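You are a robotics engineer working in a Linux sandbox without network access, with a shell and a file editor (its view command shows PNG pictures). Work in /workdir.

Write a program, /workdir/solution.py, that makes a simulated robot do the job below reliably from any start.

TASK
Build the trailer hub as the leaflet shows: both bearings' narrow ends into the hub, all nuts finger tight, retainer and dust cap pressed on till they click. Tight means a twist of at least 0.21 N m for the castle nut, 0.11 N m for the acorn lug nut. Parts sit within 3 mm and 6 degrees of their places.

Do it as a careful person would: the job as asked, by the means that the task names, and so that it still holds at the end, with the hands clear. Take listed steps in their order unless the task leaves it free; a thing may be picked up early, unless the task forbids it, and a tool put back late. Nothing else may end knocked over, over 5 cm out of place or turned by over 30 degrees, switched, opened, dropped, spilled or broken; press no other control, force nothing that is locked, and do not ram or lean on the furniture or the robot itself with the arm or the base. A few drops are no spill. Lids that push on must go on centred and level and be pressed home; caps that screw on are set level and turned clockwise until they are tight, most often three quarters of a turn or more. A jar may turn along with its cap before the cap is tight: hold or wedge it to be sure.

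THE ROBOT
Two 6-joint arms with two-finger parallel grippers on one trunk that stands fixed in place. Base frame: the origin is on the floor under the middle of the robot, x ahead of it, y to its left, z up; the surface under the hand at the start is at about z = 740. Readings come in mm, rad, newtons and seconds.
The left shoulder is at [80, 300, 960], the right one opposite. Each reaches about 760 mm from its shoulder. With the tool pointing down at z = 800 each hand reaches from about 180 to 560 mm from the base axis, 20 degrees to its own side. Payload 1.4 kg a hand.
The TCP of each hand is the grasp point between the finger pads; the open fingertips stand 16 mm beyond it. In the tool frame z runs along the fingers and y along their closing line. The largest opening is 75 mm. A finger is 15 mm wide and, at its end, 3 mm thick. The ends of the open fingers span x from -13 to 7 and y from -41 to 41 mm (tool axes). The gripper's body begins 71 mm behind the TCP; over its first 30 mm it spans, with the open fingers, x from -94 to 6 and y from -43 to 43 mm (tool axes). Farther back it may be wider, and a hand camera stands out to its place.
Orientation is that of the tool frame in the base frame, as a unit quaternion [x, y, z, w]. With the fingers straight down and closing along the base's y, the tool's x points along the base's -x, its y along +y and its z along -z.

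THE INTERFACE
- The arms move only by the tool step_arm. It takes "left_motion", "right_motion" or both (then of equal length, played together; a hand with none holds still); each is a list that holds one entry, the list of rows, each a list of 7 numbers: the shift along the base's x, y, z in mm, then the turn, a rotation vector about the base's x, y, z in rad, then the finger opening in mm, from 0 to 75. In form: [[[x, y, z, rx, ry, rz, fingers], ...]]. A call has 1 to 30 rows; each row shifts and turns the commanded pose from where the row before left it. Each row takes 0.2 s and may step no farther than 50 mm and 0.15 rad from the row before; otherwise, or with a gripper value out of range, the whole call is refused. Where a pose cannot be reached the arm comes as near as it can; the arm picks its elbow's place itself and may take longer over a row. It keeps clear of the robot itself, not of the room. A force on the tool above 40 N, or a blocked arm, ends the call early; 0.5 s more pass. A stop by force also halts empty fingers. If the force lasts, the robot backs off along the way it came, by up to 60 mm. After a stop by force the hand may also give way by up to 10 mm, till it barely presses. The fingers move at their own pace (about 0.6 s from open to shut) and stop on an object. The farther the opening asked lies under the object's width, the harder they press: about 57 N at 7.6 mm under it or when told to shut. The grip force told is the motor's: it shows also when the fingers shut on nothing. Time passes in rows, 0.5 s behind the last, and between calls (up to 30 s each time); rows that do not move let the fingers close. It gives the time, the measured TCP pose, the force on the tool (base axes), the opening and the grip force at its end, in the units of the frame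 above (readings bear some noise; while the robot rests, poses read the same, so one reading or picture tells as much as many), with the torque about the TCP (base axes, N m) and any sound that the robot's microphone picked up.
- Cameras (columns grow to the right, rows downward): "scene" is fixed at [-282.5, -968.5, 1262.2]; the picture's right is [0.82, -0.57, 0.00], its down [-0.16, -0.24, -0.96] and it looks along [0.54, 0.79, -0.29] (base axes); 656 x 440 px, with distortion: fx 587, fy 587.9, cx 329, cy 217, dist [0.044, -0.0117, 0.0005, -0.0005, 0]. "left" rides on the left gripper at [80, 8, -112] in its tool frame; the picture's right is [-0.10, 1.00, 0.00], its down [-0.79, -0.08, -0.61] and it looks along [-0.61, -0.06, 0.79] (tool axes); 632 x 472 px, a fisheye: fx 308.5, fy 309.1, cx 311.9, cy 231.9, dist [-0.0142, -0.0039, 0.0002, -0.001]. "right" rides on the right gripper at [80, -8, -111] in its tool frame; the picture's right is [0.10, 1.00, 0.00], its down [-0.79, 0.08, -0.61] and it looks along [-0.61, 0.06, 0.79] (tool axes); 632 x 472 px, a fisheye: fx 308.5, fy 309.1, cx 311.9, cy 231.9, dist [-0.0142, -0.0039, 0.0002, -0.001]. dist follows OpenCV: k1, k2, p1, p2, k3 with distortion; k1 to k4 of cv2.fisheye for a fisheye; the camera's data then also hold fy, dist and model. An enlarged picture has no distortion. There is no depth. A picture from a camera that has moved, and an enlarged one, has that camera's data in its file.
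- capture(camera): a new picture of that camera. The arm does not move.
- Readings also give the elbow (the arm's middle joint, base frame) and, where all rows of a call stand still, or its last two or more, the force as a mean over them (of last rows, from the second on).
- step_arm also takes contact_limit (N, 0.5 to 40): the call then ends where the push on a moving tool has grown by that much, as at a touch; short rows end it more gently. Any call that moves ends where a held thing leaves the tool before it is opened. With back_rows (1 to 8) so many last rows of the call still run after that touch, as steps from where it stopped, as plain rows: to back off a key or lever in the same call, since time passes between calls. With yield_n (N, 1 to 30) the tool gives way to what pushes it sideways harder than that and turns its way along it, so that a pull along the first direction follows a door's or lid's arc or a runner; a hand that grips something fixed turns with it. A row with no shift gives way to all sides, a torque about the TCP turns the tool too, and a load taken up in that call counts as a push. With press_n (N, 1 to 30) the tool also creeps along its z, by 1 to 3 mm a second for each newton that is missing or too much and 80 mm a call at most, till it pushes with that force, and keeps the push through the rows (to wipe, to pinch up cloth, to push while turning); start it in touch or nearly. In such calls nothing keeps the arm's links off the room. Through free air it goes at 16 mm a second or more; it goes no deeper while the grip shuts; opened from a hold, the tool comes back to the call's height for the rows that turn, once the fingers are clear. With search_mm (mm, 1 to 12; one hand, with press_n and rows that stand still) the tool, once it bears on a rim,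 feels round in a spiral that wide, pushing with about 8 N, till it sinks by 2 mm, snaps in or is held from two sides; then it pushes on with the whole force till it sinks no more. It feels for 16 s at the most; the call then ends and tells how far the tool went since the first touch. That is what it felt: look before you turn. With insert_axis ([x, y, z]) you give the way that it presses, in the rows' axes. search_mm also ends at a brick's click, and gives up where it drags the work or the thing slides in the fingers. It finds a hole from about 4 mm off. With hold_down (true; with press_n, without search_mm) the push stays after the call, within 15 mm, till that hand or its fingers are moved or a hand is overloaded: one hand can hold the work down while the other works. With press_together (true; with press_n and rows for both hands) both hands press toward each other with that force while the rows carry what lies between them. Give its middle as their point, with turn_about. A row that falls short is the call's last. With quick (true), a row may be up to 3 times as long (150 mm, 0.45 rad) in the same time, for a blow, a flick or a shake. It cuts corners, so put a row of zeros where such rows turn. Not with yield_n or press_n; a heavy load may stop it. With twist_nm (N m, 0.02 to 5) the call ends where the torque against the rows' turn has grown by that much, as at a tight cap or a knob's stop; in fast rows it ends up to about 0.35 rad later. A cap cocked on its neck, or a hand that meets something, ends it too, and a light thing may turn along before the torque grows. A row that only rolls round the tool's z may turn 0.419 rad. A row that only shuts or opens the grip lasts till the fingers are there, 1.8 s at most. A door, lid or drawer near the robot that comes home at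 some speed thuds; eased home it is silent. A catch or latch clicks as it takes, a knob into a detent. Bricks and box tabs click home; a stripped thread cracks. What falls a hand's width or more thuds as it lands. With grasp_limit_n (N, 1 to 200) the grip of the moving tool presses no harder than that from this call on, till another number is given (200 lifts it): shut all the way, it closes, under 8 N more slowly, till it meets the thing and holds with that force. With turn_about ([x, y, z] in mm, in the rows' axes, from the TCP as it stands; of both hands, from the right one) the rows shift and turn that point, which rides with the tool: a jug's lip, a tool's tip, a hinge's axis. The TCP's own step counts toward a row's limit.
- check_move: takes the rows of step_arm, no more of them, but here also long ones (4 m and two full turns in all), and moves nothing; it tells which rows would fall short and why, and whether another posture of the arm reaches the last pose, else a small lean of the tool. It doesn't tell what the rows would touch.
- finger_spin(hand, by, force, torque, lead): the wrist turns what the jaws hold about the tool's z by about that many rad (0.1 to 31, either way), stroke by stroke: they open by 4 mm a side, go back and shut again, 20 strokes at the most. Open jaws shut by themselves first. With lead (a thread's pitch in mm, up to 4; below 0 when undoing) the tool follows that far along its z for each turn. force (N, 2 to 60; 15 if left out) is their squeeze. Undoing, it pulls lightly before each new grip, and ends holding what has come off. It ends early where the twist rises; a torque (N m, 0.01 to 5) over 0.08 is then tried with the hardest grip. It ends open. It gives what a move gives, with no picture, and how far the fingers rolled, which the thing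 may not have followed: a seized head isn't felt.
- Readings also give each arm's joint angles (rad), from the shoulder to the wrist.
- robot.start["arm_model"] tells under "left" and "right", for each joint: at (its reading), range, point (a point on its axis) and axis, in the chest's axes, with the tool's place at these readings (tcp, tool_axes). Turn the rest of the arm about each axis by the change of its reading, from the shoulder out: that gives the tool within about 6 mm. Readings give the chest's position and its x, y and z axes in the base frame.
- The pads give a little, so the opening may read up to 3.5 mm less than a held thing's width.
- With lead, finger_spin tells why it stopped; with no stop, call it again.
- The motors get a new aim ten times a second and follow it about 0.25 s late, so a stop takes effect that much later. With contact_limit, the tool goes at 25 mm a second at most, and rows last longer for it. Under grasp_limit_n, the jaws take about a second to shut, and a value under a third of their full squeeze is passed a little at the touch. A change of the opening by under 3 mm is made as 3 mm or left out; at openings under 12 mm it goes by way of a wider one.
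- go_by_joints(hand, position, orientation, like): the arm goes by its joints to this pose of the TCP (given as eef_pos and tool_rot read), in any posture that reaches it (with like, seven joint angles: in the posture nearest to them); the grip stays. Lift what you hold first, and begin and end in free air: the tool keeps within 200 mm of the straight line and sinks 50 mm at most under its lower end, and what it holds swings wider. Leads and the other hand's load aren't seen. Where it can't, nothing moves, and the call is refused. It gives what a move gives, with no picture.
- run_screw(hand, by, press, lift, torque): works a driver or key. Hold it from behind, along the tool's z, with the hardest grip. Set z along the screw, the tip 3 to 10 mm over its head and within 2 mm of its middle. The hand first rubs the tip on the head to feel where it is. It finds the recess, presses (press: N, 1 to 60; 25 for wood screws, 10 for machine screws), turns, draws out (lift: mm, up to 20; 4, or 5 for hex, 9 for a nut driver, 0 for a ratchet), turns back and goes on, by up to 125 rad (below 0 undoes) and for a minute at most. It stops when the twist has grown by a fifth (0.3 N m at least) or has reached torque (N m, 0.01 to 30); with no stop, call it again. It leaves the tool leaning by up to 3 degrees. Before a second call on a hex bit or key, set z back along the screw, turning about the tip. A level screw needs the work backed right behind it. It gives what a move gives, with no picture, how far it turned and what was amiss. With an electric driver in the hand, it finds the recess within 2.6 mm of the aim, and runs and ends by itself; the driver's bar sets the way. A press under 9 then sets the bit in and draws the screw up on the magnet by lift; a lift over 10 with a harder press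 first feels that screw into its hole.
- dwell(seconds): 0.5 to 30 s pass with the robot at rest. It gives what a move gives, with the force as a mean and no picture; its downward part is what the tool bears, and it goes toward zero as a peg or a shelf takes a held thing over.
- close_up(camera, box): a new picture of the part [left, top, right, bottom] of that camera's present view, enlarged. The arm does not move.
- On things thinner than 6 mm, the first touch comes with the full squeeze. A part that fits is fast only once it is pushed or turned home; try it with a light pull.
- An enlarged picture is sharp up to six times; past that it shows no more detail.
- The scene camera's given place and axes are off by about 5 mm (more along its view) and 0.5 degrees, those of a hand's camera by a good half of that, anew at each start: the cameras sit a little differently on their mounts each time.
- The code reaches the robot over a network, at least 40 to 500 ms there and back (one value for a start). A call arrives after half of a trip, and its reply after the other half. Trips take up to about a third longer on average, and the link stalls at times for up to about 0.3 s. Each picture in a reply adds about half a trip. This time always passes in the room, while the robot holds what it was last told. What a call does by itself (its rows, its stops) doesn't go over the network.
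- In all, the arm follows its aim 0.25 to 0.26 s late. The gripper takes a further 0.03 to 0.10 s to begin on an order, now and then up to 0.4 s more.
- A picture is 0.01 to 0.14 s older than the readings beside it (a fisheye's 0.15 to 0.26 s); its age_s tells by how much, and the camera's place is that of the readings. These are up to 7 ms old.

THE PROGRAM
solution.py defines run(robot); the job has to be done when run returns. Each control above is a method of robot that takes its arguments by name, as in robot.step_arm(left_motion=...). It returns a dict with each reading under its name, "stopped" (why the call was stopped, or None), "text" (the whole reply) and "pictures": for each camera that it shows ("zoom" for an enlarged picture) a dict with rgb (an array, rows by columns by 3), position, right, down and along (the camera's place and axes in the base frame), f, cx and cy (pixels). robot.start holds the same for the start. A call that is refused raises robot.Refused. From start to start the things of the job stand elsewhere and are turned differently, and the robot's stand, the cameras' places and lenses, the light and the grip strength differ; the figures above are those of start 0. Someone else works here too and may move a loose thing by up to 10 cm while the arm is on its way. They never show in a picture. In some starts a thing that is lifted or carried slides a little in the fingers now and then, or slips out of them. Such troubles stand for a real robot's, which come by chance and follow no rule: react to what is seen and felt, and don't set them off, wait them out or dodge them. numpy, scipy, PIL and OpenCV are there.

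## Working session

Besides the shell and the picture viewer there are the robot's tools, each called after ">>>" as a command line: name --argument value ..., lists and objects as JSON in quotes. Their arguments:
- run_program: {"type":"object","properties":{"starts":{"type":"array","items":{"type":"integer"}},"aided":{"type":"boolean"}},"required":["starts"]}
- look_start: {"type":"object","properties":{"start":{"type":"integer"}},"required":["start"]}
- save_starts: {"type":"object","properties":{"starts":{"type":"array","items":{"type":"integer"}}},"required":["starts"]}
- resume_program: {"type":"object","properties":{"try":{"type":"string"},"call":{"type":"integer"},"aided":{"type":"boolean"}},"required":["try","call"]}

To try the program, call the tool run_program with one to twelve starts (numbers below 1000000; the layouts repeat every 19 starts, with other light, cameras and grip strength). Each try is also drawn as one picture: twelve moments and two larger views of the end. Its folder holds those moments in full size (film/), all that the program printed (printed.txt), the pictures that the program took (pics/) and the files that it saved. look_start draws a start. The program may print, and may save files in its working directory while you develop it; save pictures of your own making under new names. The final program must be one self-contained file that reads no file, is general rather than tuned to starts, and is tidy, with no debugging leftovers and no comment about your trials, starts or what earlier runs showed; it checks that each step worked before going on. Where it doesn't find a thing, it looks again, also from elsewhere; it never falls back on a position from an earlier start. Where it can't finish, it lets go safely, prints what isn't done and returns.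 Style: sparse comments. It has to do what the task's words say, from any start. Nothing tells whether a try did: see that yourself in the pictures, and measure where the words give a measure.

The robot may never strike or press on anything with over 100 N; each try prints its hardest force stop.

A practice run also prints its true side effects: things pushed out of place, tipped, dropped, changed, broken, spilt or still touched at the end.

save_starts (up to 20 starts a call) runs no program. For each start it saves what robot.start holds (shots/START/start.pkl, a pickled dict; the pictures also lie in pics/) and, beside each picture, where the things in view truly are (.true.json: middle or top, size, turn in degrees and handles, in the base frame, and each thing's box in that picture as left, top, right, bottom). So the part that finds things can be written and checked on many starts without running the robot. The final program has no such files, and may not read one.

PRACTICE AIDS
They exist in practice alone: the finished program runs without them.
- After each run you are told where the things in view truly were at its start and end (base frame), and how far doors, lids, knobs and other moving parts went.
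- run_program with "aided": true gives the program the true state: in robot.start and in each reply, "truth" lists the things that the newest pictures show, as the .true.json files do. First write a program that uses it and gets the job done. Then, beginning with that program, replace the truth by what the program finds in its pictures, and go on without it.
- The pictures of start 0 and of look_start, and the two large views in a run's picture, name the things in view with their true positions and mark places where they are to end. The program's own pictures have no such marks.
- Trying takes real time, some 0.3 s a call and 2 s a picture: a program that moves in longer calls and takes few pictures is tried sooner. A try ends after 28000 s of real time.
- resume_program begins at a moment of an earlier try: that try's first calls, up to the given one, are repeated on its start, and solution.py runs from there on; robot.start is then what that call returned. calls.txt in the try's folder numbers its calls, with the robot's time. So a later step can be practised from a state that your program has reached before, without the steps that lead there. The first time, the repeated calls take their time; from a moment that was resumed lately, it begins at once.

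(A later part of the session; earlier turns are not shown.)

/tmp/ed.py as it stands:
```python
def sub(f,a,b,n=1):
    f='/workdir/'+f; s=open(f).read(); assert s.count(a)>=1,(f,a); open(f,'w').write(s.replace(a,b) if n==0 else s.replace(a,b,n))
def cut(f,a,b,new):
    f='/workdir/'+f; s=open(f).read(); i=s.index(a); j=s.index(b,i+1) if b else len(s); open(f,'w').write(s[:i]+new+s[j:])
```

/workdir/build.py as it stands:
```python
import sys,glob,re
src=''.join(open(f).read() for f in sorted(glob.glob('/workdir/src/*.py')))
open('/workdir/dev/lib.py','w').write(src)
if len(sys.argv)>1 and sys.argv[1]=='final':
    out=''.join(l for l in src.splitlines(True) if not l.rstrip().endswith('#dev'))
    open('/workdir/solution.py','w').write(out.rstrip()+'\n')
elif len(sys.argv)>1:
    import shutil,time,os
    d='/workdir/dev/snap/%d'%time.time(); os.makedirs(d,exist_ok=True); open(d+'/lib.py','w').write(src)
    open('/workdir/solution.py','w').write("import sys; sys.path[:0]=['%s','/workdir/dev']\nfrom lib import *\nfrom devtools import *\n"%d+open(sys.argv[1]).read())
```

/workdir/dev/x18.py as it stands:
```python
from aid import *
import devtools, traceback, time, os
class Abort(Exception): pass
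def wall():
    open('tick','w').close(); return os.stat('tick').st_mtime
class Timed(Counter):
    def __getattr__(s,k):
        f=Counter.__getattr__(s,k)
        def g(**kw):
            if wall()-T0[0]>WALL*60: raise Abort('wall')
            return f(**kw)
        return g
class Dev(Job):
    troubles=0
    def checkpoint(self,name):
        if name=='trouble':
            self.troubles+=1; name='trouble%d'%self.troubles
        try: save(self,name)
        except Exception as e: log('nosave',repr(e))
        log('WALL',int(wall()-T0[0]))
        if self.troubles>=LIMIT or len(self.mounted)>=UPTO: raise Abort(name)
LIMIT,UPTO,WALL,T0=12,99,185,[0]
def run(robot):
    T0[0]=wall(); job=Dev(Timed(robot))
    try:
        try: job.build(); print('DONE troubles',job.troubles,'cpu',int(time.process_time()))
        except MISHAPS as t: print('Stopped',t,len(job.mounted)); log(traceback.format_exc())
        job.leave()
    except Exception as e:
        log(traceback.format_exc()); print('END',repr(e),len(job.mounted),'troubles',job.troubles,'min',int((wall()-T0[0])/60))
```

```bash
cd /workdir; cat src/9_run.py
```

```text
# ---------------------------------------------------------------- the job

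MISHAPS = (Trouble, ArithmeticError, LookupError, ValueError, cv2.error)


class Job(Assembly):
    def candidates(self, kind):
        """The loose things of a kind; for want of one bearing, the other is taken as lying upside down."""
        if kind in self.lacking() and (kind is not lug or all(t.kind is not lug for t in self.things)):
            self.survey()
        bearings = [t for t in self.things if t.kind in (inner, outer)]
        if kind in (inner, outer) and bearings and all(t.kind is not kind for t in bearings):
            bearings[-1].kind, bearings[-1].pose = kind, bearings[-1].pose @ Pose(kind.height * Z, about(0, np.pi))
        things = [t for t in self.things if t.kind is kind]
        if not things:
            raise Trouble("cannot find the " + kind.name)
        return things

    def shift(self, things, worth):
        """Move the first of some things that can be got at, or else one that hems them in, or else push one."""
        def apart(other):
            return min(np.linalg.norm(other.centre - thing.centre) for thing in things) - other.kind.span

        for thing in things:
            if len(self.flops_at(thing)) % 4 == 3:
                with contextlib.suppress(Blocked):
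                    return self.nudge(thing)
        neighbours = [t for t in sorted(self.things, key=apart) if t not in things and apart(t) < 90]
        for thing, bold in [(t, False) for t in things + neighbours] + [(t, True) for t in things]:
            with contextlib.suppress(Blocked):
                return self.restage(thing, worth if thing in things else self.handiness, bold)
        for thing in things:
            with contextlib.suppress(Blocked):
                return self.nudge(thing)
        raise Blocked(things[0])

    def clear_round_spindle(self):
        """Take away what would be hard to reach once the hub is on."""
        def apart(thing):
            return np.linalg.norm((thing.centre - self.stand.centre)[:2])

        for last in (False, False, False, True):
            self.mounted += [Thing(hub, self.stand.pose @ Pose(57.5 * Z)), Thing(cap, self.stand.pose @ Pose(128.5 * Z))]
            near = [t for t in self.things if t.kind is not hub and apart(t) < 220
                    and (apart(t) < 100 or all(len(self.grasps(hand, t, from_above)) < 6 for hand in self.hands))]
            del self.mounted[-2:]
            for thing in (thing for thing in near if thing in self.things):
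                try:
                    self.shift([thing], self.handiness)
                except Blocked:
                    if last and apart(thing) < 100 and self.setbacks < 6:
                        raise

    def fetch(self, step):
        """Get a step's part into the left hand, held so that it can go on."""
        direct, anyhow = self.mountable(step, 50 if step.kind is lug else 37), self.mountable(step, 50)

        def worth(thing):
            options = direct(thing)
            return cheapest(options).cost if options else 9 + self.handiness(thing)

        for moves in range(6):
            things = sorted(self.candidates(step.kind), key=lambda t: worth(t) + self.random.uniform(0, 3 * self.setbacks))
            for choices in (direct, anyhow)[:1 + (moves > 1 or self.setbacks > 0)]:
                if choices(things[0]):
                    return self.take(self.left, things[0], choices)
            self.shift(things, worth)
        raise Trouble("cannot get the " + step.kind.name + " ready")

    def spot(self, step, least):
        """The pose on its axis in which a step's part shows from here, if it does."""
        hand, kind = self.left, step.kind
        picture = hand.look((self.base(step) @ (110 * Z), 100 if kind is not lug else 130))
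        if kind is hub:
            target, others = self.stand.pose, self.screens(hand) + [(STAND[4:5], self.stand.pose)]
        else:
            try:
                target = self.sight(hand, step, picture)
            except Trouble:
                return None
            shift = target @ self.base(step).inv
            others = self.screens(hand) + [(STAND[4:5], shift @ self.stand.pose)] * (kind not in (cap, lug)) + [
                (t.kind.shape, shift @ t.pose) for t in self.mounted if t.kind is (cap if kind is lug else hub)]
        heights = np.arange(step.seat, (step.mouth or 100) + 6, 7)
        guesses = [pose for h in heights for pose in kind.spins(target @ Pose(h * Z))]
        pose, score = locate(picture, kind, guesses, 9, (4, 0.06), others, tries=5)
        if score < 0.55 and kind is not hub:
            guesses = [kind.posed(target @ ((h + kind.middle + 4) * Z), axis, spin) for h in heights[-3:]
                       for axis in axes_at((16, 32), 8) for spin in (0, np.pi / 6)[:1 + bool(kind.sides)]]
            cocked = locate(picture, kind, guesses, 9, (4, 0.1), others, tries=6)
            pose, score = cocked if cocked[1] > max(score + 0.1, 0.5) else (pose, score)
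        if score > least:
            seen, ray = target.inv @ pose, unit(pose.p - picture.pose.p) @ target.R
            height = seen.p[2] if kind is hub else self.height_seen(pose, kind, target, picture, 0.1)
            log('  inspect', kind.name, 'height', height, 'seat', step.seat, seen.p, 'tilt', angle(seen.axis, Z) / DEGREE, score)  #dev
            if angle(seen.axis, Z) > 8 * DEGREE:
                return self.base(step) @ seen
            if height > step.seat - 2.5 or kind is hub:
                return self.base(step) @ seen.shifted(ray * (height - seen.p[2]) / ray[2])

    def sits(self, step, pose, highest):
        """Whether a part lies level on its axis, below a height."""
        seen = self.base(step).inv @ pose
        return seen.p[2] < highest and angle(seen.axis, Z) < 8 * DEGREE and np.linalg.norm(seen.p[:2]) < 8

    def inspect(self, step, highest, least=0.4):
        """The pose of a step's part, or None; what looks amiss from here is looked at from elsewhere too."""
        hand, poses = self.left, []
        for variant in range(4):
            steep = angle(hand.eye.p - self.base(step) @ (step.seat * Z), Z) < 22 * DEGREE
            far = np.linalg.norm(hand.pose.p - self.base(step) @ (step.over * Z)) > 70
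            if variant or steep or far or not self.shows(hand, hand.pose, step):
                self.face(hand, step, variant)
            pose = self.spot(step, least)
            if pose and (self.sits(step, pose, highest) or any(np.linalg.norm(pose.p - other.p) < 4 for other in poses)):
                return pose
            poses += filter(None, [pose])
        return poses[-1] if poses else None

    def shows(self, hand, tool, step):
        """Whether the camera has a step's place, and most of the hub, in view."""
        view, point = Picture(hand.lens, tool @ hand.mount), self.base(step) @ ((step.seat + 20) * Z)
        return not (step.kind is lug and self.behind_cap(point, view.pose.p)) and (not self.hub or share_in_view(view, self.hub) > 0.85)

    def face(self, hand, step, variant):
        """Bring the camera to where it has a step's place in clear view."""
        point = (self.base(step).p + self.stand.pose.p) / 2 + (step.seat + 10) * Z
        ahead = bearing_of(point - shoulder(hand.side)) + (0, -0.6, 0.6, 0)[variant]
        views = itertools.product(range(190, 320, 25), range(20, 56, 5), np.arange(-8, 9) * 0.25)
        for far, slant, aside in sorted(views, key=lambda v: v[0] / 8 + abs(v[1] - (40, 40, 40, 28)[variant]) + 20 * abs(v[2])):
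            pose = self.viewpoint(hand, point, far, slant * DEGREE, ahead + aside)
            if self.usable(hand, pose) and self.shows(hand, pose, step):
                hand.opening = 75.0
                return self.travel(hand, pose)
        raise Trouble("no view of the " + step.kind.name)

    def judge(self, step, aim, highest):
        """Tell whether a part has come down to a height; if it is askew, or above another, it counts as loose again."""
        pose = self.inspect(step, aim)
        thing, self.started = self.started, None
        if pose is None:
            raise Missing(thing)
        thing.pose = pose
        if not self.sits(step, pose, highest):
            self.things.append(thing)
            raise Trouble("the " + step.kind.name + " sits askew")
        self.started = thing
        return self.sits(step, pose, aim)

    def put_on(self, step):
        """Fetch a step's part, set it on its axis and let go."""
        hand, kind, earlier = self.left, step.kind, len(self.catches())
        if not hand.held:
            if kind is hub:
                self.clear_round_spindle()
                self.calibrate(hand)
            if kind is lug and self.setbacks < 4:
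                self.bring_round(step)
            self.fetch(step)
        hand.clicks = min(hand.clicks, earlier)
        self.bring_on(step)
        if kind is cap and hand.clicks < earlier:  # It has knocked the retainer off its catch.
            self.withdraw(hand)
            return self.set_down(hand)
        if step.twist:
            self.start_thread(step)
        self.started = hand.held
        self.things.remove(self.started)
        # The fingers that hold the outer bearing have little room in the hub's mouth.
        self.let_go(hand, 30, 2 if kind is outer else 9)

    def tamp(self, step):
        """Press the seal down where it has stuck on its way."""
        for _ in range(3):
            pose = self.inspect(step, step.seat + 2)
            if not pose or self.sits(step, pose, step.seat + 2) or np.linalg.norm((pose.p - self.base(step).p)[:2]) > 10:
                return
            self.press_home(step)

    def run_down(self, step):
        """Screw a nut home. Once it has borne the twist, it is on its thread whatever it looks like."""
        if not step.proofs:
            self.judge(step, step.low + 4, step.low + 4)
        self.screw(step, self.started)
        step.proofs += 1
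        pose = self.inspect(step, step.seat + 2.5)
        plain = pose and self.sits(step, pose, step.mouth)
        if plain:
            self.started.pose = pose
        if not (plain and self.sits(step, pose, step.seat + 2.5)) and step.proofs < (5 if plain else 2):
            raise Trouble("the " + step.kind.name + " is not home")

    def click_in(self, step):
        hand, earlier = self.left, len(self.catches())
        self.judge(step, step.low + 4, step.low + 4)
        if not self.clicked():
            self.press_home(step)
        if not self.judge(step, step.seat + 2.5, step.low + 4):
            hand.clicks = min(hand.clicks, earlier)
            raise Trouble("the " + step.kind.name + " is not home")
        if not self.clicked() and self.setbacks < 2:
            raise Trouble("the " + step.kind.name + " has not clicked")
        hand.clicks = earlier + 1

    def fit(self, step):
        """Take a step on from wherever it stands, and check it."""
        if not self.started:
            self.put_on(step)
        if not self.started:
            return
        if step.twist:
            self.run_down(step)
        elif step.kind in (retainer, cap):
            self.click_in(step)
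        else:
            if step.kind is seal:
                self.tamp(step)
            self.judge(step, step.seat + 3.5, step.seat + 3.5)
        thing = step.thing = self.started
        thing.pose = Pose(self.base(step) @ (step.seat * Z), about(2, bearing_of(thing.pose.R[:, 0])))
        self.mounted.append(thing)
        self.started, self.hub = None, thing if step.kind is hub else self.hub

    def get_clear(self, hand):
        """Draw a hand up from its work; gives what it turns out not to hold any more."""
        thing = hand.held
        if thing and thing.kind is seal and self.on_spindle(hand.part.p) and hand.part.p[2] < TABLE + 145:
            self.let_go(hand)  # Drawn off the spindle, it would spring away.
        for first in (True, False):
            hand.call("dwell", seconds=0.5)
            if hand.held and not self.grasped(hand, thing.kind):
                hand.held = None
            if first:
                if not hand.held and hand.opening < hand.width + 2:
                    hand.grip(hand.width + 10)
                with contextlib.suppress(Trouble):
                    self.withdraw(hand, 30)
        return None if hand.held else thing

    def recover(self, step, trouble):
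        """Get clear, and find out anew where things are."""
        lost = [(trouble.thing, trouble.thing.centre)] if isinstance(trouble, Missing) else []
        for hand in self.hands:
            if hand.held or hand.pose.p[2] < TABLE + 175:
                lost += [(thing, hand.pose.p) for thing in [self.get_clear(hand)] if thing]
        for hand in (hand for hand in self.hands if hand.held):
            thing = hand.held
            keep = hand is self.left and thing.kind is step.kind and self.setbacks % 2 and "badly" not in str(trouble)
            try:
                self.feel(hand, hand.look((hand.part @ (thing.kind.middle * Z), thing.kind.span + 25)))
            except Trouble:
                keep = False
                if thing.kind is seal:
                    self.let_go(hand)
                    lost.append((thing, hand.pose.p))
            if hand.held and not keep:
                self.set_down(hand)
        for thing, point in lost:
            self.things = [t for t in self.things if t is not thing]
            self.started = None if thing is self.started else self.started
            due, near = thing.kind is step.kind, np.linalg.norm((point - self.base(step).p)[:2]) < 45
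            if due and near and self.setbacks % 5 and self.inspect(step, 200, 0.5):
                self.started = thing
                continue
            self.survey(first=[point])
            if due and thing.kind in self.lacking() and self.inspect(step, 200, 0.45):
                self.started = thing

    def set_down(self, hand):
        hand.held.pose = hand.part
        self.put(hand, self.rests(hand.held, self.handiness))

    def persist(self, step):
        trouble = None
        for self.setbacks in range(16):
            try:
                if trouble:
                    self.recover(step, trouble)
                return self.fit(step)
            except MISHAPS as again:
                trouble = again
                import traceback; log('TROUBLE', step.kind.name, self.setbacks, repr(trouble), [f.name for f in traceback.extract_tb(again.__traceback__)][1:]); self.checkpoint('trouble')  #dev
        raise trouble

    def build(self):
        for hand in self.hands:
            hand.anchor()
            hand.line(hand.pose.shifted([0, 0, 950 - hand.pose.p[2]]))
        for last in (False, False, True):
            try:
                self.get_bearings()
                break
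            except MISHAPS:
                import traceback; log('TROUBLE bearings', traceback.format_exc())  #dev
                if last:
                    raise
        self.survey()
        self.checkpoint('surveyed')  #dev
        self.assemble()

    def undone(self):
        return [step for step in self.steps if not step.thing]

    def assemble(self):
        for _ in range(2 * len(self.steps)):
            if not self.undone():
                return
            log('STEP', len(self.mounted), self.undone()[0].kind.name)  #dev
            self.persist(self.undone()[0])
            if self.left.clicks < len(self.catches()):
                popped = self.catches()[-1]
                self.started, popped.thing = popped.thing, None
                self.mounted.remove(self.started)
            self.checkpoint('step%d' % (len(self.mounted) - 1))  #dev

    def checkpoint(self, name):  #dev
        pass  #dev

    def leave(self):
        """Set down what is held and draw both hands back."""
        for hand in self.hands:
            with contextlib.suppress(*MISHAPS):
                if hand.held:
                    self.withdraw(hand)
                    self.set_down(hand)
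        for hand in self.hands:
            with contextlib.suppress(*MISHAPS):
                self.make_way(hand)


def run(robot):
    job = Job(robot)
    try:
        job.build()
    except MISHAPS as mishap:
        print("Stopped:", mishap)
    job.leave()
    if job.undone():
        print("Not fitted:", ", ".join(step.kind.name for step in job.undone()))
```

```bash
cd /workdir; cat src/7_skills.py
```

```text
# ---------------------------------------------------------------- taking and setting down

LEANS = np.r_[-175:180:10, -90, 0, 90, 180] * DEGREE
Grasp = collections.namedtuple("Grasp", "cost tool gape")


class Missing(Trouble):
    """A thing is not where it was believed to be."""
    words = "cannot find the "

    def __init__(self, thing):
        super().__init__(self.words + thing.kind.name)
        self.thing = thing


class Blocked(Missing):
    """No hand can get at a thing as it is believed to lie."""
    words = "cannot get at the "


class Fast(Missing):
    """A nut that was taken for loose is on its thread."""
    words = "cannot lift the "


def endwise(hold):
    return abs(hold.axis[1]) > 0.7


def lean_of(hold):
    """How far the tool leans from the axis of what it holds, in whole steps of five degrees."""
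    return 180 if endwise(hold) else 5 * round(math.atan2(-hold.axis[0], -hold.axis[2]) / DEGREE / 5)


def from_above(lean):
    return abs(lean) < 140


def cheapest(grasps):
    best = min(grasps, key=lambda grasp: grasp.cost, default=None)
    if best is None:
        raise Trouble("no free grasp")
    return best


def obscured(point, eyes, solids, margin=5):
    rays = np.linspace(point, eyes, 16)[2:].reshape(-1, 3)
    return bool(solids) and gaps(np.c_[rays, np.zeros(len(rays))], solids) < margin


def raised(tool, height):
    """The tool drawn up by a height, square to its closing line."""
    y = tool.R[:, 1]
    return tool.shifted(height * (Z - y * y[2]) / (1 - y[2] ** 2))


def lowest_tip(hand, tool):
    return (tool @ gripper_balls(hand.side, hand.opening)[:6, :3])[:, 2].min()


def comfort(postures):
    return 0.4 * abs(postures[0][5]) + 4 * max(0, 0.35 - ease(postures).min()) + 2 * (postures[:, 2].min() < STEADY_ELBOW)


class Handling(Survey):
    @staticmethod
    def pinches(thing, suits, bold):
        """The ways to pinch a thing, as (cost, tool axes, point, width); boldly, the jaws may have to turn it square."""
        kind, axis = thing.kind, thing.pose.axis
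        lying, level = abs(axis[2]) < 0.6, kind.posed(thing.centre, axis).R
        frame, step = (thing.pose.R, 60) if kind.sides == 6 and not lying else (level, 20)
        width = 2 * kind.radius if lying and kind.sides == 6 else kind.width
        places = (20, 14, 25) if kind is lug and lying else (kind.pinch,)
        for lean, spin, skew in itertools.product(LEANS, range(0, 360, step), (0, -0.3, 0.3) if bold and lying else (0,)):
            if suits(round(lean / DEGREE)):
                R = about(2, skew) @ frame @ tool_axes(spin * DEGREE, lean)
                if R[2, 2] < -0.55 and abs(R[2, 1]) < (0.4 if lying else 0.65):
                    for place in places:
                        yield 2 * abs(R[2, 1]) * (1 + 2 * lying) + 0.6 * (place != places[0]), R, thing.pose @ (place * Z), width
        if kind is lug and lying and suits(180):
            for lean, spin in itertools.product(np.arange(-50, 51, 10) * DEGREE, (-np.pi / 2, np.pi / 2)):
                yield 3, level @ about(1, -np.pi / 2) @ tool_axes(spin, lean), thing.centre, kind.height

    def flat(self, thing):
        """Whether a thing is so thin and low that the fingertips have to touch down beside it."""
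        return thing.kind is washer and thing.pose.axis[2] > 0.6 and thing.pose.p[2] < self.ground(thing.centre, False) + 4

    def towering(self, thing):
        return [s for t in self.tall(thing.centre, thing) for s in t.solids() if s[8] > thing.centre[2] + 12]

    def flops_at(self, thing):
        """The tool poses with which a thing could not be taken from where it lies."""
        return [tool for tool in self.flops if np.linalg.norm((tool @ PINCH - thing.centre)[:2]) < 20]

    def grasps(self, hand, thing, suits=lambda lean: True, bold=False):
        """The free grasps of a thing; the fingers open less wide and go less deep where there is little room."""
        flat = self.flat(thing)
        floor, found = self.ground(thing.centre, False) + (0.3 if flat else 1.8), []
        ways = [(cost, Pose(point - R @ PINCH, R), width) for cost, R, point, width in self.pinches(thing, suits, bold)]
        ways = [way for way in ways for q in [np.array([hand.inverse(raised(way[1], h)) for h in (0, 45)])]
                if hand.ease(q).min() > 0.04 and (bold or q[:, 2].min() > STEADY_ELBOW - 0.03 * self.setbacks)]
        screens, flops = self.towering(thing), self.flops_at(thing)
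        for extra, play, back in ((0, 14, 0), (1, 8, 0), (2.5, 6, 0.1 if flat else 2.5)):
            left = []
            for width in {way[2] for way in ways}:
                gape, group = min(75.0, width + play), [way for way in ways if way[2] == width]
                tips = gripper_balls(hand.side, gape)[:12]
                tools = [tool.shifted(-back * tool.axis) for _, tool, _ in group]
                tools = [tool.shifted(-np.clip((floor - ((tool @ tips[:, :3])[:, 2] - tips[:, 3]).min()) / -tool.axis[2], 0, 8 - back)
                                      * (tool.axis if abs(tool.R[2, 1]) > 0.2 else Z * tool.axis[2])) for tool in tools]
                postures = np.array([[hand.inverse(raised(tool, h)) for h in (0, 10, 25, 45)] for tool in tools])
                rooms = self.room(hand, postures.reshape(-1, 6), gape, [thing], laden=False).reshape(-1, 4)
                for way, tool, q, room in zip(group, tools, postures, rooms):
                    if room[0] > 0.2 - bold * (back > 0) and room[1:].min() > 1.2 - 2 * bold * (back > 0):
                        cost = way[0] + extra + comfort(q) + 0.25 * max(0, 9 - room[1:].min())
                        cost += 5 * obscured(thing.centre, tool @ hand.mount.p + np.outer([18, 45], Z), screens)
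                        cost += 4 * sum(np.linalg.norm(rotvec(tool.R @ flop.R.T)) < 0.45 for flop in flops)
                        found.append(Grasp(cost + self.random.uniform(0, self.setbacks), tool, gape))
                    elif room.min() > -8:
                        left.append(way)
            ways = left
        return found

    def see(self, hand, thing, reach):
        """The pose of a thing that lies within reach mm of its believed place."""
        kind = thing.kind
        picture = hand.look((thing.centre, kind.span + reach + 10))
        ray = unit(thing.centre - picture.pose.p)
        lying, flip = abs(thing.pose.axis[2]) < 0.6, Pose(12.4 * Z, about(0, np.pi))
        crowned = kind is castle and reach > 8 and not lying  # Upside down it looks the same but for its crown.
        guess = thing.pose @ flip if crowned and thing.pose.axis[2] < 0 else thing.pose
        poses = kind.spins(guess)
        if lying:
            poses += [guess.turned(about(2, a), thing.centre) for a in (-0.2, 0.2, *(np.pi,) * (reach > 8))]
        elif 0.07 < angle(guess.axis, Z) < 1:
            poses += kind.spins(guess.turned(swing(guess.axis, Z), thing.centre))
        guesses = [pose.shifted(ray * depth) for pose in poses for depth in ((0, -8, 8) if reach > 8 else (0,))]
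        near = [t for t in self.tall(thing.centre, thing) if thing.pose.p[2] < TABLE + 50 or t.kind is cap]
        others = self.screens(hand) + self.spindle(thing.centre) + [(t.kind.shape, t.pose) for t in near]
        if self.board and thing.centre[2] < TABLE + 30:
            others.append((BOARD[1 if self.ground(thing.centre) == TABLE else 2:], self.board.pose))
        pose, score = locate(picture, kind, guesses, reach, (4, 0.06), others, tries=5 if reach > 8 else 3)
        log('  see', kind.name, pose and (pose.p - thing.pose.p, round(angle(pose.axis, Z) / DEGREE, 1)), score)  #dev
        if score < 0.4:
            raise Missing(thing)
        if crowned and evidence(Patch(picture, pose @ (8 * Z), 30, 0.2), CASTLE[3:], pose, others + [(CASTLE[:1], pose)]) < -4:
            pose = pose @ flip
            log('  castle upside down')  #dev
        return kind.nearest(pose, thing.pose)

    def glimpse(self, hand, thing, reach):
        """As see, but gives None for a thing that is hidden from here."""
        try:
            return self.see(hand, thing, reach)
        except Missing:
            if not obscured(thing.centre, [hand.eye.p], self.towering(thing), 8):
                raise

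    def on_spindle(self, point):
        return np.linalg.norm((point - self.stand.pose.p)[:2]) < 22

    def spindle(self, point):
        return [(STAND[4:5], self.stand.pose)] if self.on_spindle(point) else []

    def feel(self, hand, picture):
        """Measure anew how the held thing sits in the fingers."""
        kind = hand.held.kind
        if kind is seal and hand.width < 45:
            kind = Kind(kind.name, [Squashed(SEAL[0], (0.99, hand.width / 50, 1))], 25, kind.height)
            hand.hold = self.squared(hand.hold)
        others, guess, pinch = self.screens(hand)[:1] + self.spindle(hand.part.p), hand.part, hand.pose @ PINCH
        slack = 3, 0.012 if kind is seal else 0.08  # Round the spindle, too little of the seal shows to tell its tilt.

        def fit(guesses, reach):
            pose, score = locate(picture, kind, guesses, reach, slack, others)
            centred = pose and abs((hand.pose.R[:, 1] @ pose.R)[:2] @ (pose.inv @ pinch)[:2]) < 3.5
            return pose, score if centred else 0.0

        pose, score = fit(kind.spins(guess) if kind is hub else [guess], 5)
        if score < (0.4 if kind is seal else 0.5):
            tipped = fit([guess.turned(turn(hand.pose.R[:, 1] * a), pinch) for a in np.arange(-0.6, 0.7, 0.15)], 12)
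            pose, score = tipped if tipped[1] > max(score + 0.06, 0.38) else (pose, score)
        if score < 0.3:
            raise Trouble("cannot make out the " + kind.name)
        hold = hand.pose.inv @ kind.nearest(pose, guess)
        log('  feel', kind.name, hold.p - hand.hold.p, rotvec(swing(hand.hold.axis, hold.axis)) / DEGREE, score, 'w', hand.width)  #dev
        hand.hold = hold

    @staticmethod
    def grasped(hand, kind):
        """Whether the fingers' opening fits a thing; it tells nothing of the soft seal."""
        return kind is seal or 0.8 * kind.width - 2 < hand.width < 2 * max(kind.radius, kind.middle) + 2

    def take(self, hand, thing, choices):
        """Pick a thing up by the best of the grasps that choices(thing) offers."""
        self.make_way(hand)
        grasp = cheapest(choices(thing))
        try:
            for _ in range(3):
                hand.opening = grasp.gape
                self.travel(hand, raised(grasp.tool, 45))
                self.take_bearings(hand, thing)
                before = grasp.tool
                grasp = cheapest(g._replace(cost=g.cost + 3 * angle(g.tool.R[:, 0], before.R[:, 0])) for g in choices(thing))
                if np.linalg.norm(rotvec(grasp.tool.R @ before.R.T)) < 0.4:
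                    return self.pick_up(hand, thing, grasp)
            raise Trouble("no steady grasp")
        except Trouble:
            self.flops.append(grasp.tool)
            raise

    def pick_up(self, hand, thing, grasp):
        kind, tool, hand.opening = thing.kind, grasp.tool, grasp.gape
        hold = tool.inv @ thing.pose
        hand.line(raised(tool, np.clip(thing.centre[2] + kind.rise(thing.pose.axis) + 5 - lowest_tip(hand, tool), 14, 25)))
        seen = self.glimpse(hand, thing, 7) or thing.pose
        lying, centre = abs(seen.axis[2]) < 0.6, seen @ (kind.middle * Z)
        if angle(seen.axis, thing.pose.axis) < 4 * DEGREE and not lying:
            seen = seen.turned(swing(seen.axis, thing.pose.axis), centre)
        if lying:
            tool = tool.turned(about(2, bearing_of(seen.axis) - bearing_of(thing.pose.axis)), thing.centre).shifted(centre - thing.centre)
        else:
            tool = seen @ hold.inv
        self.close_in(hand, tool, self.ground(thing.centre, False))
        if self.flat(thing):
            self.touch_down(hand, PINCH, 4)
        log('  gripping, miss', hand.pose.inv @ tool.p)  #dev
        hand.grip(34 if kind is seal else 0, 30 if kind is cap else 200)
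        hold = hand.pose.inv @ seen
        hand.held, hand.hold = thing, hold if endwise(hold) else hold.turned(swing(hold.axis, hold.axis * [1, 0, 1]), PINCH)
        self.withdraw(hand)
        log('  lifted', kind.name, 'w', hand.width, hand.reply[hand.name + '_gripper_force'])  #dev
        if not self.grasped(hand, kind):
            raise Trouble("missed the " + kind.name)
        self.feel(hand, hand.look((hand.part @ (kind.middle * Z), kind.span + 18)))

    @staticmethod
    def close_in(hand, tool, floor):
        """Bring the open fingers to a pose, trimming it while their tips are still clear of the floor."""
        hover = tool.shifted(-np.clip(floor + 5.5 - lowest_tip(hand, tool), 0, 4) * hand.drift(PINCH)[:3])
        for attempt in range(3):
            hand.line(raised(hover, 1 + attempt), step=6)
            hand.settle(hover, weights=(0.7, 0.7, 0.55), rounds=3)
            depth = (hand.pose @ PINCH - tool @ PINCH)[2] - 0.6
            if depth > 0.9:
                hand.dip(depth, PINCH, 0.5)
            miss = tool.inv @ (hand.pose @ PINCH) - PINCH
            log('  close in', depth, miss)  #dev
            if (abs(miss) < np.array([2.4, 2.6, 1.9]) + attempt / 2).all():
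                break
        hand.relax()
        if (abs(tool.inv @ (hand.pose @ PINCH) - PINCH) > (5, 5, 4)).any():
            raise Trouble("something is in the fingers' way")

    def withdraw(self, hand, rise=40):
        """Go straight up, and on till the fingers and what they hold are clear of the spindle."""
        low = hand.part.p if hand.held else hand.pose @ (16 * Z)
        if self.on_spindle(low):
            rise = max(rise, TABLE + 164 - low[2])
        rise = max(np.arange(rise, 0, -5), key=lambda h: hand.ease(hand.inverse(hand.pose.shifted(h * Z))) > -0.08)
        goal, thing = hand.pose.shifted(rise * Z), hand.held
        hand.line(goal, step=12)
        if thing and thing.kind in (castle, lug) and hand.pose.p[2] < goal.p[2] - 14:
            hand.relax()
            self.let_go(hand)
            raise Fast(thing)

    def take_bearings(self, hand, thing):
        """Make the hand's reckoning agree with the known place of a thing that it sees from near by."""
        seen = self.glimpse(hand, thing, 24)
        if seen is None:
            return self.take_fix(hand, hand.look())
        centre, known = seen @ (thing.kind.middle * Z), thing.centre
        if np.linalg.norm(centre[:2] - known[:2]) > 16:
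            known[:2] = centre[:2]
        hand.register(centre, known)
        for level in (Z, -Z):
            if angle(seen.axis, level) < 4 * DEGREE:
                seen = seen.turned(swing(seen.axis, level), centre)
        thing.pose = seen.shifted(known - centre)

    @staticmethod
    def touch_down(hand, point, most, step=4.0):
        """Go down gently till something bears."""
        for _ in range(int(most / step) + 1):
            height = (hand.pose @ point)[2]
            hand.dip(step, point, 1.0)
            if height - (hand.pose @ point)[2] < 0.4 * step:
                break
        hand.relax()

    def let_go(self, hand, rise=45, play=9):
        thing, hand.held = hand.held, None
        thing.pose = hand.pose @ hand.hold
        hand.grip(max(hand.width, thing.kind.width) + play)
        self.withdraw(hand, rise)

    def on_mat(self, points):
        cells = cell_of(np.array(points)).round().astype(int)
        return self.mat[tuple(np.clip(cells, 0, np.array(self.mat.shape) - 1).T)].all()

    def free_spots(self, thing):
        """Places with nothing near, on the bare table or the bare board."""
        spots = np.array([(x, y, self.ground(np.array([x, y, 0]))) for x in range(270, 560, 22) for y in range(-160, 520, 22)])
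        solids = [s for s in self.solids(self.left, [thing]) if s[7] < TABLE + 130]
        reach, free = thing.kind.span + 20, []
        for spot in spots[np.linalg.norm(spots[:, :2] - self.stand.pose.p[:2], axis=1) > 125 + thing.kind.span]:
            ring = [(x, y, 0) for x, y in polygon(reach - 8, 8)] + spot
            higher = [s for s in solids if s[8] > spot[2] + 1]
            clear = min(gaps(np.array([[[*spot[:2], min(s[8], spot[2] + 60), 0]]]), [s])[0] for s in higher)
            if clear > reach and self.on_mat(ring) and all(self.ground(p) == spot[2] for p in ring):
                free.append((spot, clear))
        return free

    def setting(self, hand, hold, rest, tilt):
        """The best (cost, tool pose) to set a held thing down as rest lies, turned at will and tilted by some angle."""
        kind, best = rest.kind, None
        lying, hold = abs(rest.pose.axis[2]) < 0.6, self.squared(hold)
        for spin in range(0, 360, 180 if lying and not endwise(hold) else 30):
            tool = kind.posed(rest.centre, rest.pose.axis, spin * DEGREE) @ hold.inv
            tool = tool.turned(turn(unit(np.cross(tool.axis, -Z)) * min(tilt, angle(tool.axis, -Z))), rest.centre)
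            tool = tool.shifted((kind.rise((tool @ hold).axis) - kind.rise(rest.pose.axis)) * Z)
            postures = np.array([hand.inverse(tool.shifted(h * Z)) for h in (2, 40)])
            cost = comfort(postures) + endwise(hold) * 2 * angle(tool.axis, -Z)
            if tool.R[2, 2] < -0.55 and hand.ease(postures).min() > 0.05 and (not best or cost < best[0]):
                gape = 10 + (kind.height if endwise(hold) else kind.width)
                low, high = self.room(hand, postures, gape, [rest], laden=False)
                cost += max(0, -1 - low)
                if low > -8 and high > 10 and (not best or cost < best[0]):
                    best = cost, tool
        return best

    @staticmethod
    def squared(hold):
        """The same hold with the thing's y as near as can be to the closing line."""
        line = X if endwise(hold) else Y
        across = unit(line - hold.axis * (hold.axis @ line))
        return Pose(hold.p, np.c_[np.cross(across, hold.axis), across, hold.axis])

    def handiness(self, thing):
        """How ill a thing lies for the left hand to take it from above; naught is best."""
        leans = [abs(lean_of(grasp.tool.inv @ thing.pose)) for grasp in self.grasps(self.left, thing, from_above)]
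        return min(leans) / 20 if leans else 9 + np.linalg.norm(thing.centre - self.stand.centre) / 100

    @contextlib.contextmanager
    def supposing(self, thing, instead):
        things, self.things = self.things, [instead if t is thing else t for t in self.things]
        try:
            yield
        finally:
            self.things = things

    def rests(self, thing, worth):
        """Free places for a thing, with ways for it to lie there, in the order of their worth."""
        kind, up, rests = thing.kind, thing.pose.axis[2], []
        spots = sorted(self.free_spots(thing), key=lambda free: self.random.uniform(0, 60) - min(free[1], 70)
                       + 0.4 * abs(np.linalg.norm(free[0][:2] - shoulder(1)[:2]) - 390)
                       + 0.25 * np.linalg.norm(free[0] - thing.centre))
        for k, (spot, _) in enumerate(spots[:24]):
            toward = bearing_of(shoulder(1) - spot) + (0, 1.3, 0, -1.3, 0, np.pi)[k % 6] + self.random.uniform(-0.6, 0.6)
            level = np.array([math.cos(toward), math.sin(toward), 0])
            for axis in [Z] if up > 0.6 and kind is not lug else [Z, level] if up > -0.6 or kind is lug else [level, -Z]:
                rest = Thing(kind, kind.posed(spot + kind.rise(axis) * Z, axis, np.pi / 6))
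                with self.supposing(thing, rest):
                    rests.append((worth(rest) + len(rests) / 30, rest))
        return sorted(rests, key=lambda rest: rest[0])

    def best_setting(self, hand, hold, rests, tilt=0.0):
        fits = ((value, self.setting(hand, hold, rest, tilt)) for value, rest in rests)
        found = list(itertools.islice(((value + fit[0], fit[1]) for value, fit in fits if fit), 3))
        return min(found, key=lambda fit: fit[0]) if found else None

    def restage(self, thing, worth, bold):
        """Move a thing, with either hand, to a free place and a way of lying that worth(thing) rates best."""
        rests = self.rests(thing, worth)

        def choices(hand):
            settings, options = {}, []
            for grasp in self.grasps(hand, thing, bold=bold):
                hold = grasp.tool.inv @ thing.pose
                way = lean_of(hold), round(hold.axis[1])
                if way not in settings:
                    settings[way] = self.best_setting(hand, hold, rests)
                if settings[way]:
                    options.append(grasp._replace(cost=grasp.cost + settings[way][0] + angle(grasp.tool.axis, -Z)))
            return options

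        plans = [(cheapest(options).cost, hand) for hand in self.hands for options in [choices(hand)] if options]
        if not plans:
            raise Blocked(thing)
        hand = min(plans, key=lambda plan: plan[0])[1]
        log('restage', thing.kind.name, thing.centre, [(round(float(c), 1), h.name) for c, h in plans], 'rests', np.array([r[0] for r in rests[:6]]))  #dev
        self.take(hand, thing, lambda _: choices(hand))
        self.put(hand, rests)

    def shoves(self, thing, way):
        """The (cost, hand, tool poses) with which the shut fingertips can push a thing some way."""
        floor, back = self.ground(thing.centre), -(thing.kind.span + 18) * unit(way)
        for hand, lean, aside, roll in itertools.product(self.hands, (0, 25, 40, 48, 53), (0, -0.3, 0.3), np.arange(-4, 5) * 0.45):
            R = tool_axes(bearing_of(thing.centre - shoulder(hand.side)) + aside, lean * DEGREE) @ about(2, roll)
            tool = Pose(thing.centre - R @ PINCH, R)
            tool = tool.shifted(tool.axis * (floor + 4.5 - (tool @ gripper_balls(hand.side, 0)[:6, :3])[:, 2].min()) / tool.axis[2])
            poses = [tool.shifted(d) for d in (back + 35 * Z, back, 0 * way, 0.8 * way, 0.7 * way + 35 * Z)]
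            postures = np.array([hand.inverse(pose) for pose in poses])
            if tool.axis @ unit(way) > -0.3 and hand.ease(postures).min() > 0.04:
                if min(*self.room(hand, postures[:2], 0), *self.room(hand, postures[2:], 0, [thing])) > 1.5:
                    yield comfort(postures) + max(0, np.linalg.norm(thing.centre + way - shoulder(hand.side)) - 630) / 10, hand, poses

    def nudge(self, thing):
        """Push a thing that cannot be gripped to where it can, and look for it anew."""
        floor, plans = self.ground(thing.centre), []
        walls = [s for s in self.solids(self.left, [thing]) if s[7] < floor + 60 and s[8] > floor + 1]
        for way in np.c_[polygon(60, 24), np.zeros(24)]:
            path = np.linspace(thing.centre, thing.centre + way, 5)[1:]
            if gaps(np.c_[path, np.zeros(4)], walls) > 0.9 * thing.kind.radius and self.on_mat(path):
                grasps = 0
                for spin in range(3):
                    moved = Thing(thing.kind, thing.pose.turned(about(2, spin), thing.centre).shifted(way))
                    with self.supposing(thing, moved):
                        grasps += sum(min(len(self.grasps(hand, moved)), 10) for hand in self.hands)
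                plans += [(cost - grasps / 4 + self.random.uniform(0, 1 + self.setbacks), hand, poses, path[-1])
                          for cost, hand, poses in self.shoves(thing, way) if grasps]
        if not plans:
            raise Blocked(thing)
        _, hand, poses, end = min(plans, key=lambda plan: plan[0])
        log('nudge', thing.kind.name, thing.centre, end, hand.name, poses[0].R[2], len(plans))  #dev
        self.flops.append(poses[2])
        self.make_way(hand)
        hand.opening = 0.0
        self.travel(hand, poses[0])
        self.take_bearings(hand, thing)
        self.things.remove(thing)
        for pose in poses[1:]:
            hand.line(pose, step=8)
        self.survey(first=[end])

    def put(self, hand, rests):
        thing = hand.held
        plan = next(filter(None, (self.best_setting(hand, hand.hold, rests, tilt) for tilt in (0, 0.2, 0.5, 1, 2))), None)
        if not plan:
            raise Trouble("nowhere to put the " + thing.kind.name)
        tool = plan[1]
        self.travel(hand, tool.shifted(35 * Z))
        hand.line(tool.shifted(8 * Z), step=10)
        self.touch_down(hand, hand.hold.p, 24)
        self.let_go(hand)
        seen = self.see(hand, thing, 12)
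        centre = seen @ (thing.kind.middle * Z)
        thing.pose = seen.shifted((self.ground(centre) + thing.kind.rise(seen.axis) - centre[2]) * Z)
        log('  put', thing.kind.name, thing.centre, thing.pose.axis)  #dev
```

```bash
cd /workdir; sed -i 's/^LIMIT,UPTO,WALL,T0=.*/LIMIT,UPTO,WALL,T0=12,99,105,[0]/' dev/x18.py; python3 build.py dev/x18.py; python3 dev/names.py dev/lib.py; rm -rf /tmp/src_057; cp -r src /tmp/src_057
```

```text
unused globals ['run']
unknown attrs {'words'}
never read {'run', 'truth', '__matmul__', 'clock'}
```

>>> run_program --starts '[123,131,115,121,126]' --aided true

```text
start 123: the program ran to its end; ended at 1552 s after 846 calls; force stops 0; side effects: wj lug is still touched; picture: runs/057_start123/film.png
truly, at the start (base frame, mm): hub grease seal middle [484.0, -97.0, 755.0], turned 73.0 degrees; tapered hub bearing middle [360.0, 23.0, 747.0], turned 165.0 degrees; alloy wheel hub middle [570.0, 272.0, 777.0], turned -132.0 degrees; tapered hub bearing middle [457.0, -170.0, 757.0], turned -92.0 degrees; spindle washer middle [542.0, -182.0, 759.0], turned -92.0 degrees; castle nut middle [390.0, -290.0, 748.0], turned -36.0 degrees; nut retainer middle [679.0, -275.0, 747.0], turned -16.0 degrees; hub dust cap middle [372.0, 270.0, 758.0], turned -11.0 degrees; acorn lug nut middle [576.0, -55.0, 760.0], turned -17.0 degrees; acorn lug nut middle [675.0, 19.0, 750.0], turned -161.0 degrees; acorn lug nut middle [395.0, -133.0, 750.0], turned -35.0 degrees; acorn lug nut middle [345.0, -89.0, 750.0], turned -159.0 degrees; acorn lug nut middle [390.0, -209.0, 750.0], turned 67.0 degrees; hub parts board middle [534.0, -97.0, 749.0], turned -92.0 degrees
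truly, at the end (base frame, mm): hub grease seal middle [550.0, 150.0, 801.0], turned 35.0 degrees; tapered hub bearing middle [550.0, 150.0, 814.0], turned -168.0 degrees; alloy wheel hub middle [549.0, 150.0, 834.0], turned -142.0 degrees; spindle washer middle [550.0, 150.0, 872.0], turned -12.0 degrees; nut retainer middle [550.0, 150.0, 885.0], turned 74.0 degrees; hub dust cap middle [550.0, 150.0, 885.0], turned -33.0 degrees; acorn lug nut middle [576.0, -55.0, 760.0], turned -17.0 degrees; acorn lug nut middle [396.0, 162.0, 750.0], turned -141.0 degrees; acorn lug nut middle [395.0, -133.0, 750.0], turned -35.0 degrees; acorn lug nut middle [548.0, 207.0, 868.0], turned -1.0 degrees; acorn lug nut middle [390.0, -209.0, 750.0], turned 67.0 degrees; leaflet middle [843.0, 186.0, 873.0], turned -84.0 degrees; hub parts board middle [534.0, -97.0, 749.0], turned -92.0 degrees
END Abort('wall') 8 troubles 2 min 105

start 131: the program ran to its end; ended at 1436 s after 811 calls; force stops 0; side effects: none; picture: runs/057_start131/film.png
truly, at the start (base frame, mm): hub grease seal middle [307.0, -19.0, 745.0], turned -37.0 degrees; tapered hub bearing middle [562.0, 115.0, 753.0], turned 150.0 degrees; alloy wheel hub middle [398.0, 406.0, 777.0], turned 104.0 degrees; tapered hub bearing middle [417.0, -163.0, 757.0], turned -91.0 degrees; spindle washer middle [502.0, -175.0, 759.0], turned -91.0 degrees; castle nut middle [585.0, 313.0, 748.0], turned -121.0 degrees; nut retainer middle [344.0, 128.0, 747.0], turned 96.0 degrees; hub dust cap middle [360.0, 237.0, 758.0], turned -31.0 degrees; acorn lug nut middle [555.0, -91.0, 760.0], turned -167.0 degrees; acorn lug nut middle [569.0, 192.0, 755.0], turned 85.0 degrees; acorn lug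 nut middle [618.0, 239.0, 750.0], turned -24.0 degrees; acorn lug nut middle [348.0, -99.0, 750.0], turned -97.0 degrees; acorn lug nut middle [539.0, -23.0, 760.0], turned 76.0 degrees; hub parts board middle [494.0, -90.0, 749.0], turned -91.0 degrees; leaflet middle [818.0, 177.0, 873.0], turned -82.0 degrees
truly, at the end (base frame, mm): alloy wheel hub middle [500.0, 201.0, 834.0], turned 73.0 degrees; hub dust cap middle [500.0, 201.0, 885.0], turned -113.0 degrees; acorn lug nut middle [555.0, -91.0, 760.0], turned -167.0 degrees; acorn lug nut middle [467.0, 154.0, 872.0], turned -10.0 degrees; acorn lug nut middle [500.0, 258.0, 866.0], turned -24.0 degrees; acorn lug nut middle [348.0, -99.0, 750.0], turned -97.0 degrees; acorn lug nut middle [539.0, -23.0, 760.0], turned 76.0 degrees; hub parts board middle [494.0, -90.0, 749.0], turned -91.0 degrees; leaflet middle [818.0, 177.0, 873.0], turned -82.0 degrees
END Abort('wall') 9 troubles 2 min 105

start 115: the program ran to its end; ended at 1423 s after 853 calls; force stops 0; side effects: none; picture: runs/057_start115/film.png
truly, at the start (base frame, mm): hub grease seal middle [620.0, -264.0, 751.0], turned -6.0 degrees; tapered hub bearing middle [619.0, 162.0, 747.0], turned -76.0 degrees; alloy wheel hub middle [520.0, 395.0, 777.0], turned 10.0 degrees; tapered hub bearing middle [428.0, -222.0, 757.0], turned -80.0 degrees; spindle washer middle [514.0, -218.0, 759.0], turned -80.0 degrees; castle nut middle [396.0, 245.0, 748.0], turned -160.0 degrees; nut retainer middle [336.0, 168.0, 747.0], turned -77.0 degrees; hub dust cap middle [359.0, 431.0, 758.0], turned -142.0 degrees; acorn lug nut middle [609.0, 16.0, 750.0], turned -82.0 degrees; acorn lug nut middle [299.0, -101.0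, 750.0], turned -171.0 degrees; acorn lug nut middle [428.0, 178.0, 750.0], turned 2.0 degrees; acorn lug nut middle [335.0, 65.0, 750.0], turned 42.0 degrees; acorn lug nut middle [649.0, -147.0, 750.0], turned 145.0 degrees; hub parts board middle [490.0, -136.0, 749.0], turned -80.0 degrees; leaflet middle [787.0, 252.0, 873.0], turned -89.0 degrees
truly, at the end (base frame, mm): alloy wheel hub middle [500.0, 150.0, 834.0], turned 45.0 degrees; hub dust cap middle [499.0, 150.0, 885.0], turned -134.0 degrees; acorn lug nut middle [525.0, 200.0, 874.0], turned 11.0 degrees; acorn lug nut middle [508.0, 93.0, 866.0], turned 159.0 degrees; acorn lug nut middle [459.0, 190.0, 866.0], turned -85.0 degrees; acorn lug nut middle [335.0, 65.0, 750.0], turned 42.0 degrees; acorn lug nut middle [649.0, -147.0, 750.0], turned 145.0 degrees; leaflet middle [787.0, 252.0, 873.0], turned -89.0 degrees; hub parts board middle [488.0, -135.0, 749.0], turned -80.0 degrees
END Abort('wall') 10 troubles 0 min 105

start 121: the program ran to its end; ended at 1442 s after 813 calls; force stops 0; side effects: none; picture: runs/057_start121/film.png
truly, at the start (base frame, mm): hub grease seal middle [328.0, -123.0, 745.0], turned 7.0 degrees; tapered hub bearing middle [449.0, 101.0, 747.0], turned -31.0 degrees; alloy wheel hub middle [543.0, 440.0, 777.0], turned 35.0 degrees; tapered hub bearing middle [400.0, -130.0, 757.0], turned -90.0 degrees; spindle washer middle [485.0, -140.0, 759.0], turned -90.0 degrees; castle nut middle [317.0, 200.0, 748.0], turned -179.0 degrees; nut retainer middle [427.0, 219.0, 753.0], turned -138.0 degrees; hub dust cap middle [365.0, 492.0, 758.0], turned 164.0 degrees; acorn lug nut middle [601.0, 236.0, 750.0], turned -97.0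 degrees; acorn lug nut middle [445.0, -44.0, 760.0], turned 170.0 degrees; acorn lug nut middle [515.0, 86.0, 750.0], turned 90.0 degrees; acorn lug nut middle [388.0, 154.0, 750.0], turned -117.0 degrees; acorn lug nut middle [481.0, -246.0, 750.0], turned 158.0 degrees; hub parts board middle [475.0, -55.0, 749.0], turned -90.0 degrees; leaflet middle [791.0, 115.0, 873.0], turned -100.0 degrees
truly, at the end (base frame, mm): alloy wheel hub middle [500.0, 201.0, 834.0], turned 5.0 degrees; hub dust cap middle [499.0, 200.0, 885.0], turned 125.0 degrees; acorn lug nut middle [494.0, 257.0, 866.0], turned 20.0 degrees; acorn lug nut middle [445.0, -44.0, 760.0], turned 169.0 degrees; acorn lug nut middle [404.0, 344.0, 750.0], turned 170.0 degrees; acorn lug nut middle [470.0, 151.0, 869.0], turned -180.0 degrees; acorn lug nut middle [481.0, -246.0, 750.0], turned 158.0 degrees; hub parts board middle [475.0, -56.0, 749.0], turned -90.0 degrees; leaflet middle [791.0, 115.0, 873.0], turned -100.0 degrees
END Abort('wall') 9 troubles 0 min 105

start 126: the program ran to its end; ended at 1454 s after 844 calls; force stops 0; side effects: wj lug is still touched; picture: runs/057_start126/film.png
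truly, at the start (base frame, mm): hub grease seal middle [327.0, -33.0, 745.0], turned 176.0 degrees; tapered hub bearing middle [437.0, 161.0, 756.0], turned 7.0 degrees; alloy wheel hub middle [521.0, 452.0, 777.0], turned -180.0 degrees; tapered hub bearing middle [441.0, -176.0, 757.0], turned -82.0 degrees; spindle washer middle [527.0, -175.0, 759.0], turned -82.0 degrees; castle nut middle [510.0, 340.0, 748.0], turned -118.0 degrees; nut retainer middle [345.0, 163.0, 747.0], turned -42.0 degrees; hub dust cap middle [340.0, 251.0, 758.0], turned 121.0 degrees; acorn lug nut middle [595.0, -62.0, 760.0], turned -146.0 degrees; acorn lug nut middle [444.0, -112.0, 760.0], turned 173.0 degrees; acorn lug nut middle [552.0, 56.0, 756.0], turned 8.0 degrees; acorn lug nut middle [503.0, 138.0, 760.0], turned -119.0 degrees; acorn lug nut middle [558.0, 202.0, 759.0], turned -65.0 degrees; hub parts board middle [506.0, -92.0, 749.0], turned -82.0 degrees; leaflet middle [782.0, 93.0, 873.0], turned -96.0 degrees
truly, at the end (base frame, mm): alloy wheel hub middle [499.0, 200.0, 834.0], turned 163.0 degrees; hub dust cap middle [500.0, 200.0, 885.0], turned 131.0 degrees; acorn lug nut middle [481.0, 254.0, 866.0], turned 17.0 degrees; acorn lug nut middle [444.0, -113.0, 760.0], turned 173.0 degrees; acorn lug nut middle [552.0, 56.0, 756.0], turned 8.0 degrees; acorn lug nut middle [386.0, 89.0, 750.0], turned -148.0 degrees; acorn lug nut middle [483.0, 145.0, 868.0], turned -9.0 degrees; hub parts board middle [505.0, -93.0, 749.0], turned -83.0 degrees; leaflet middle [782.0, 93.0, 873.0], turned -96.0 degrees
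END Abort('wall') 9 troubles 1 min 105
```

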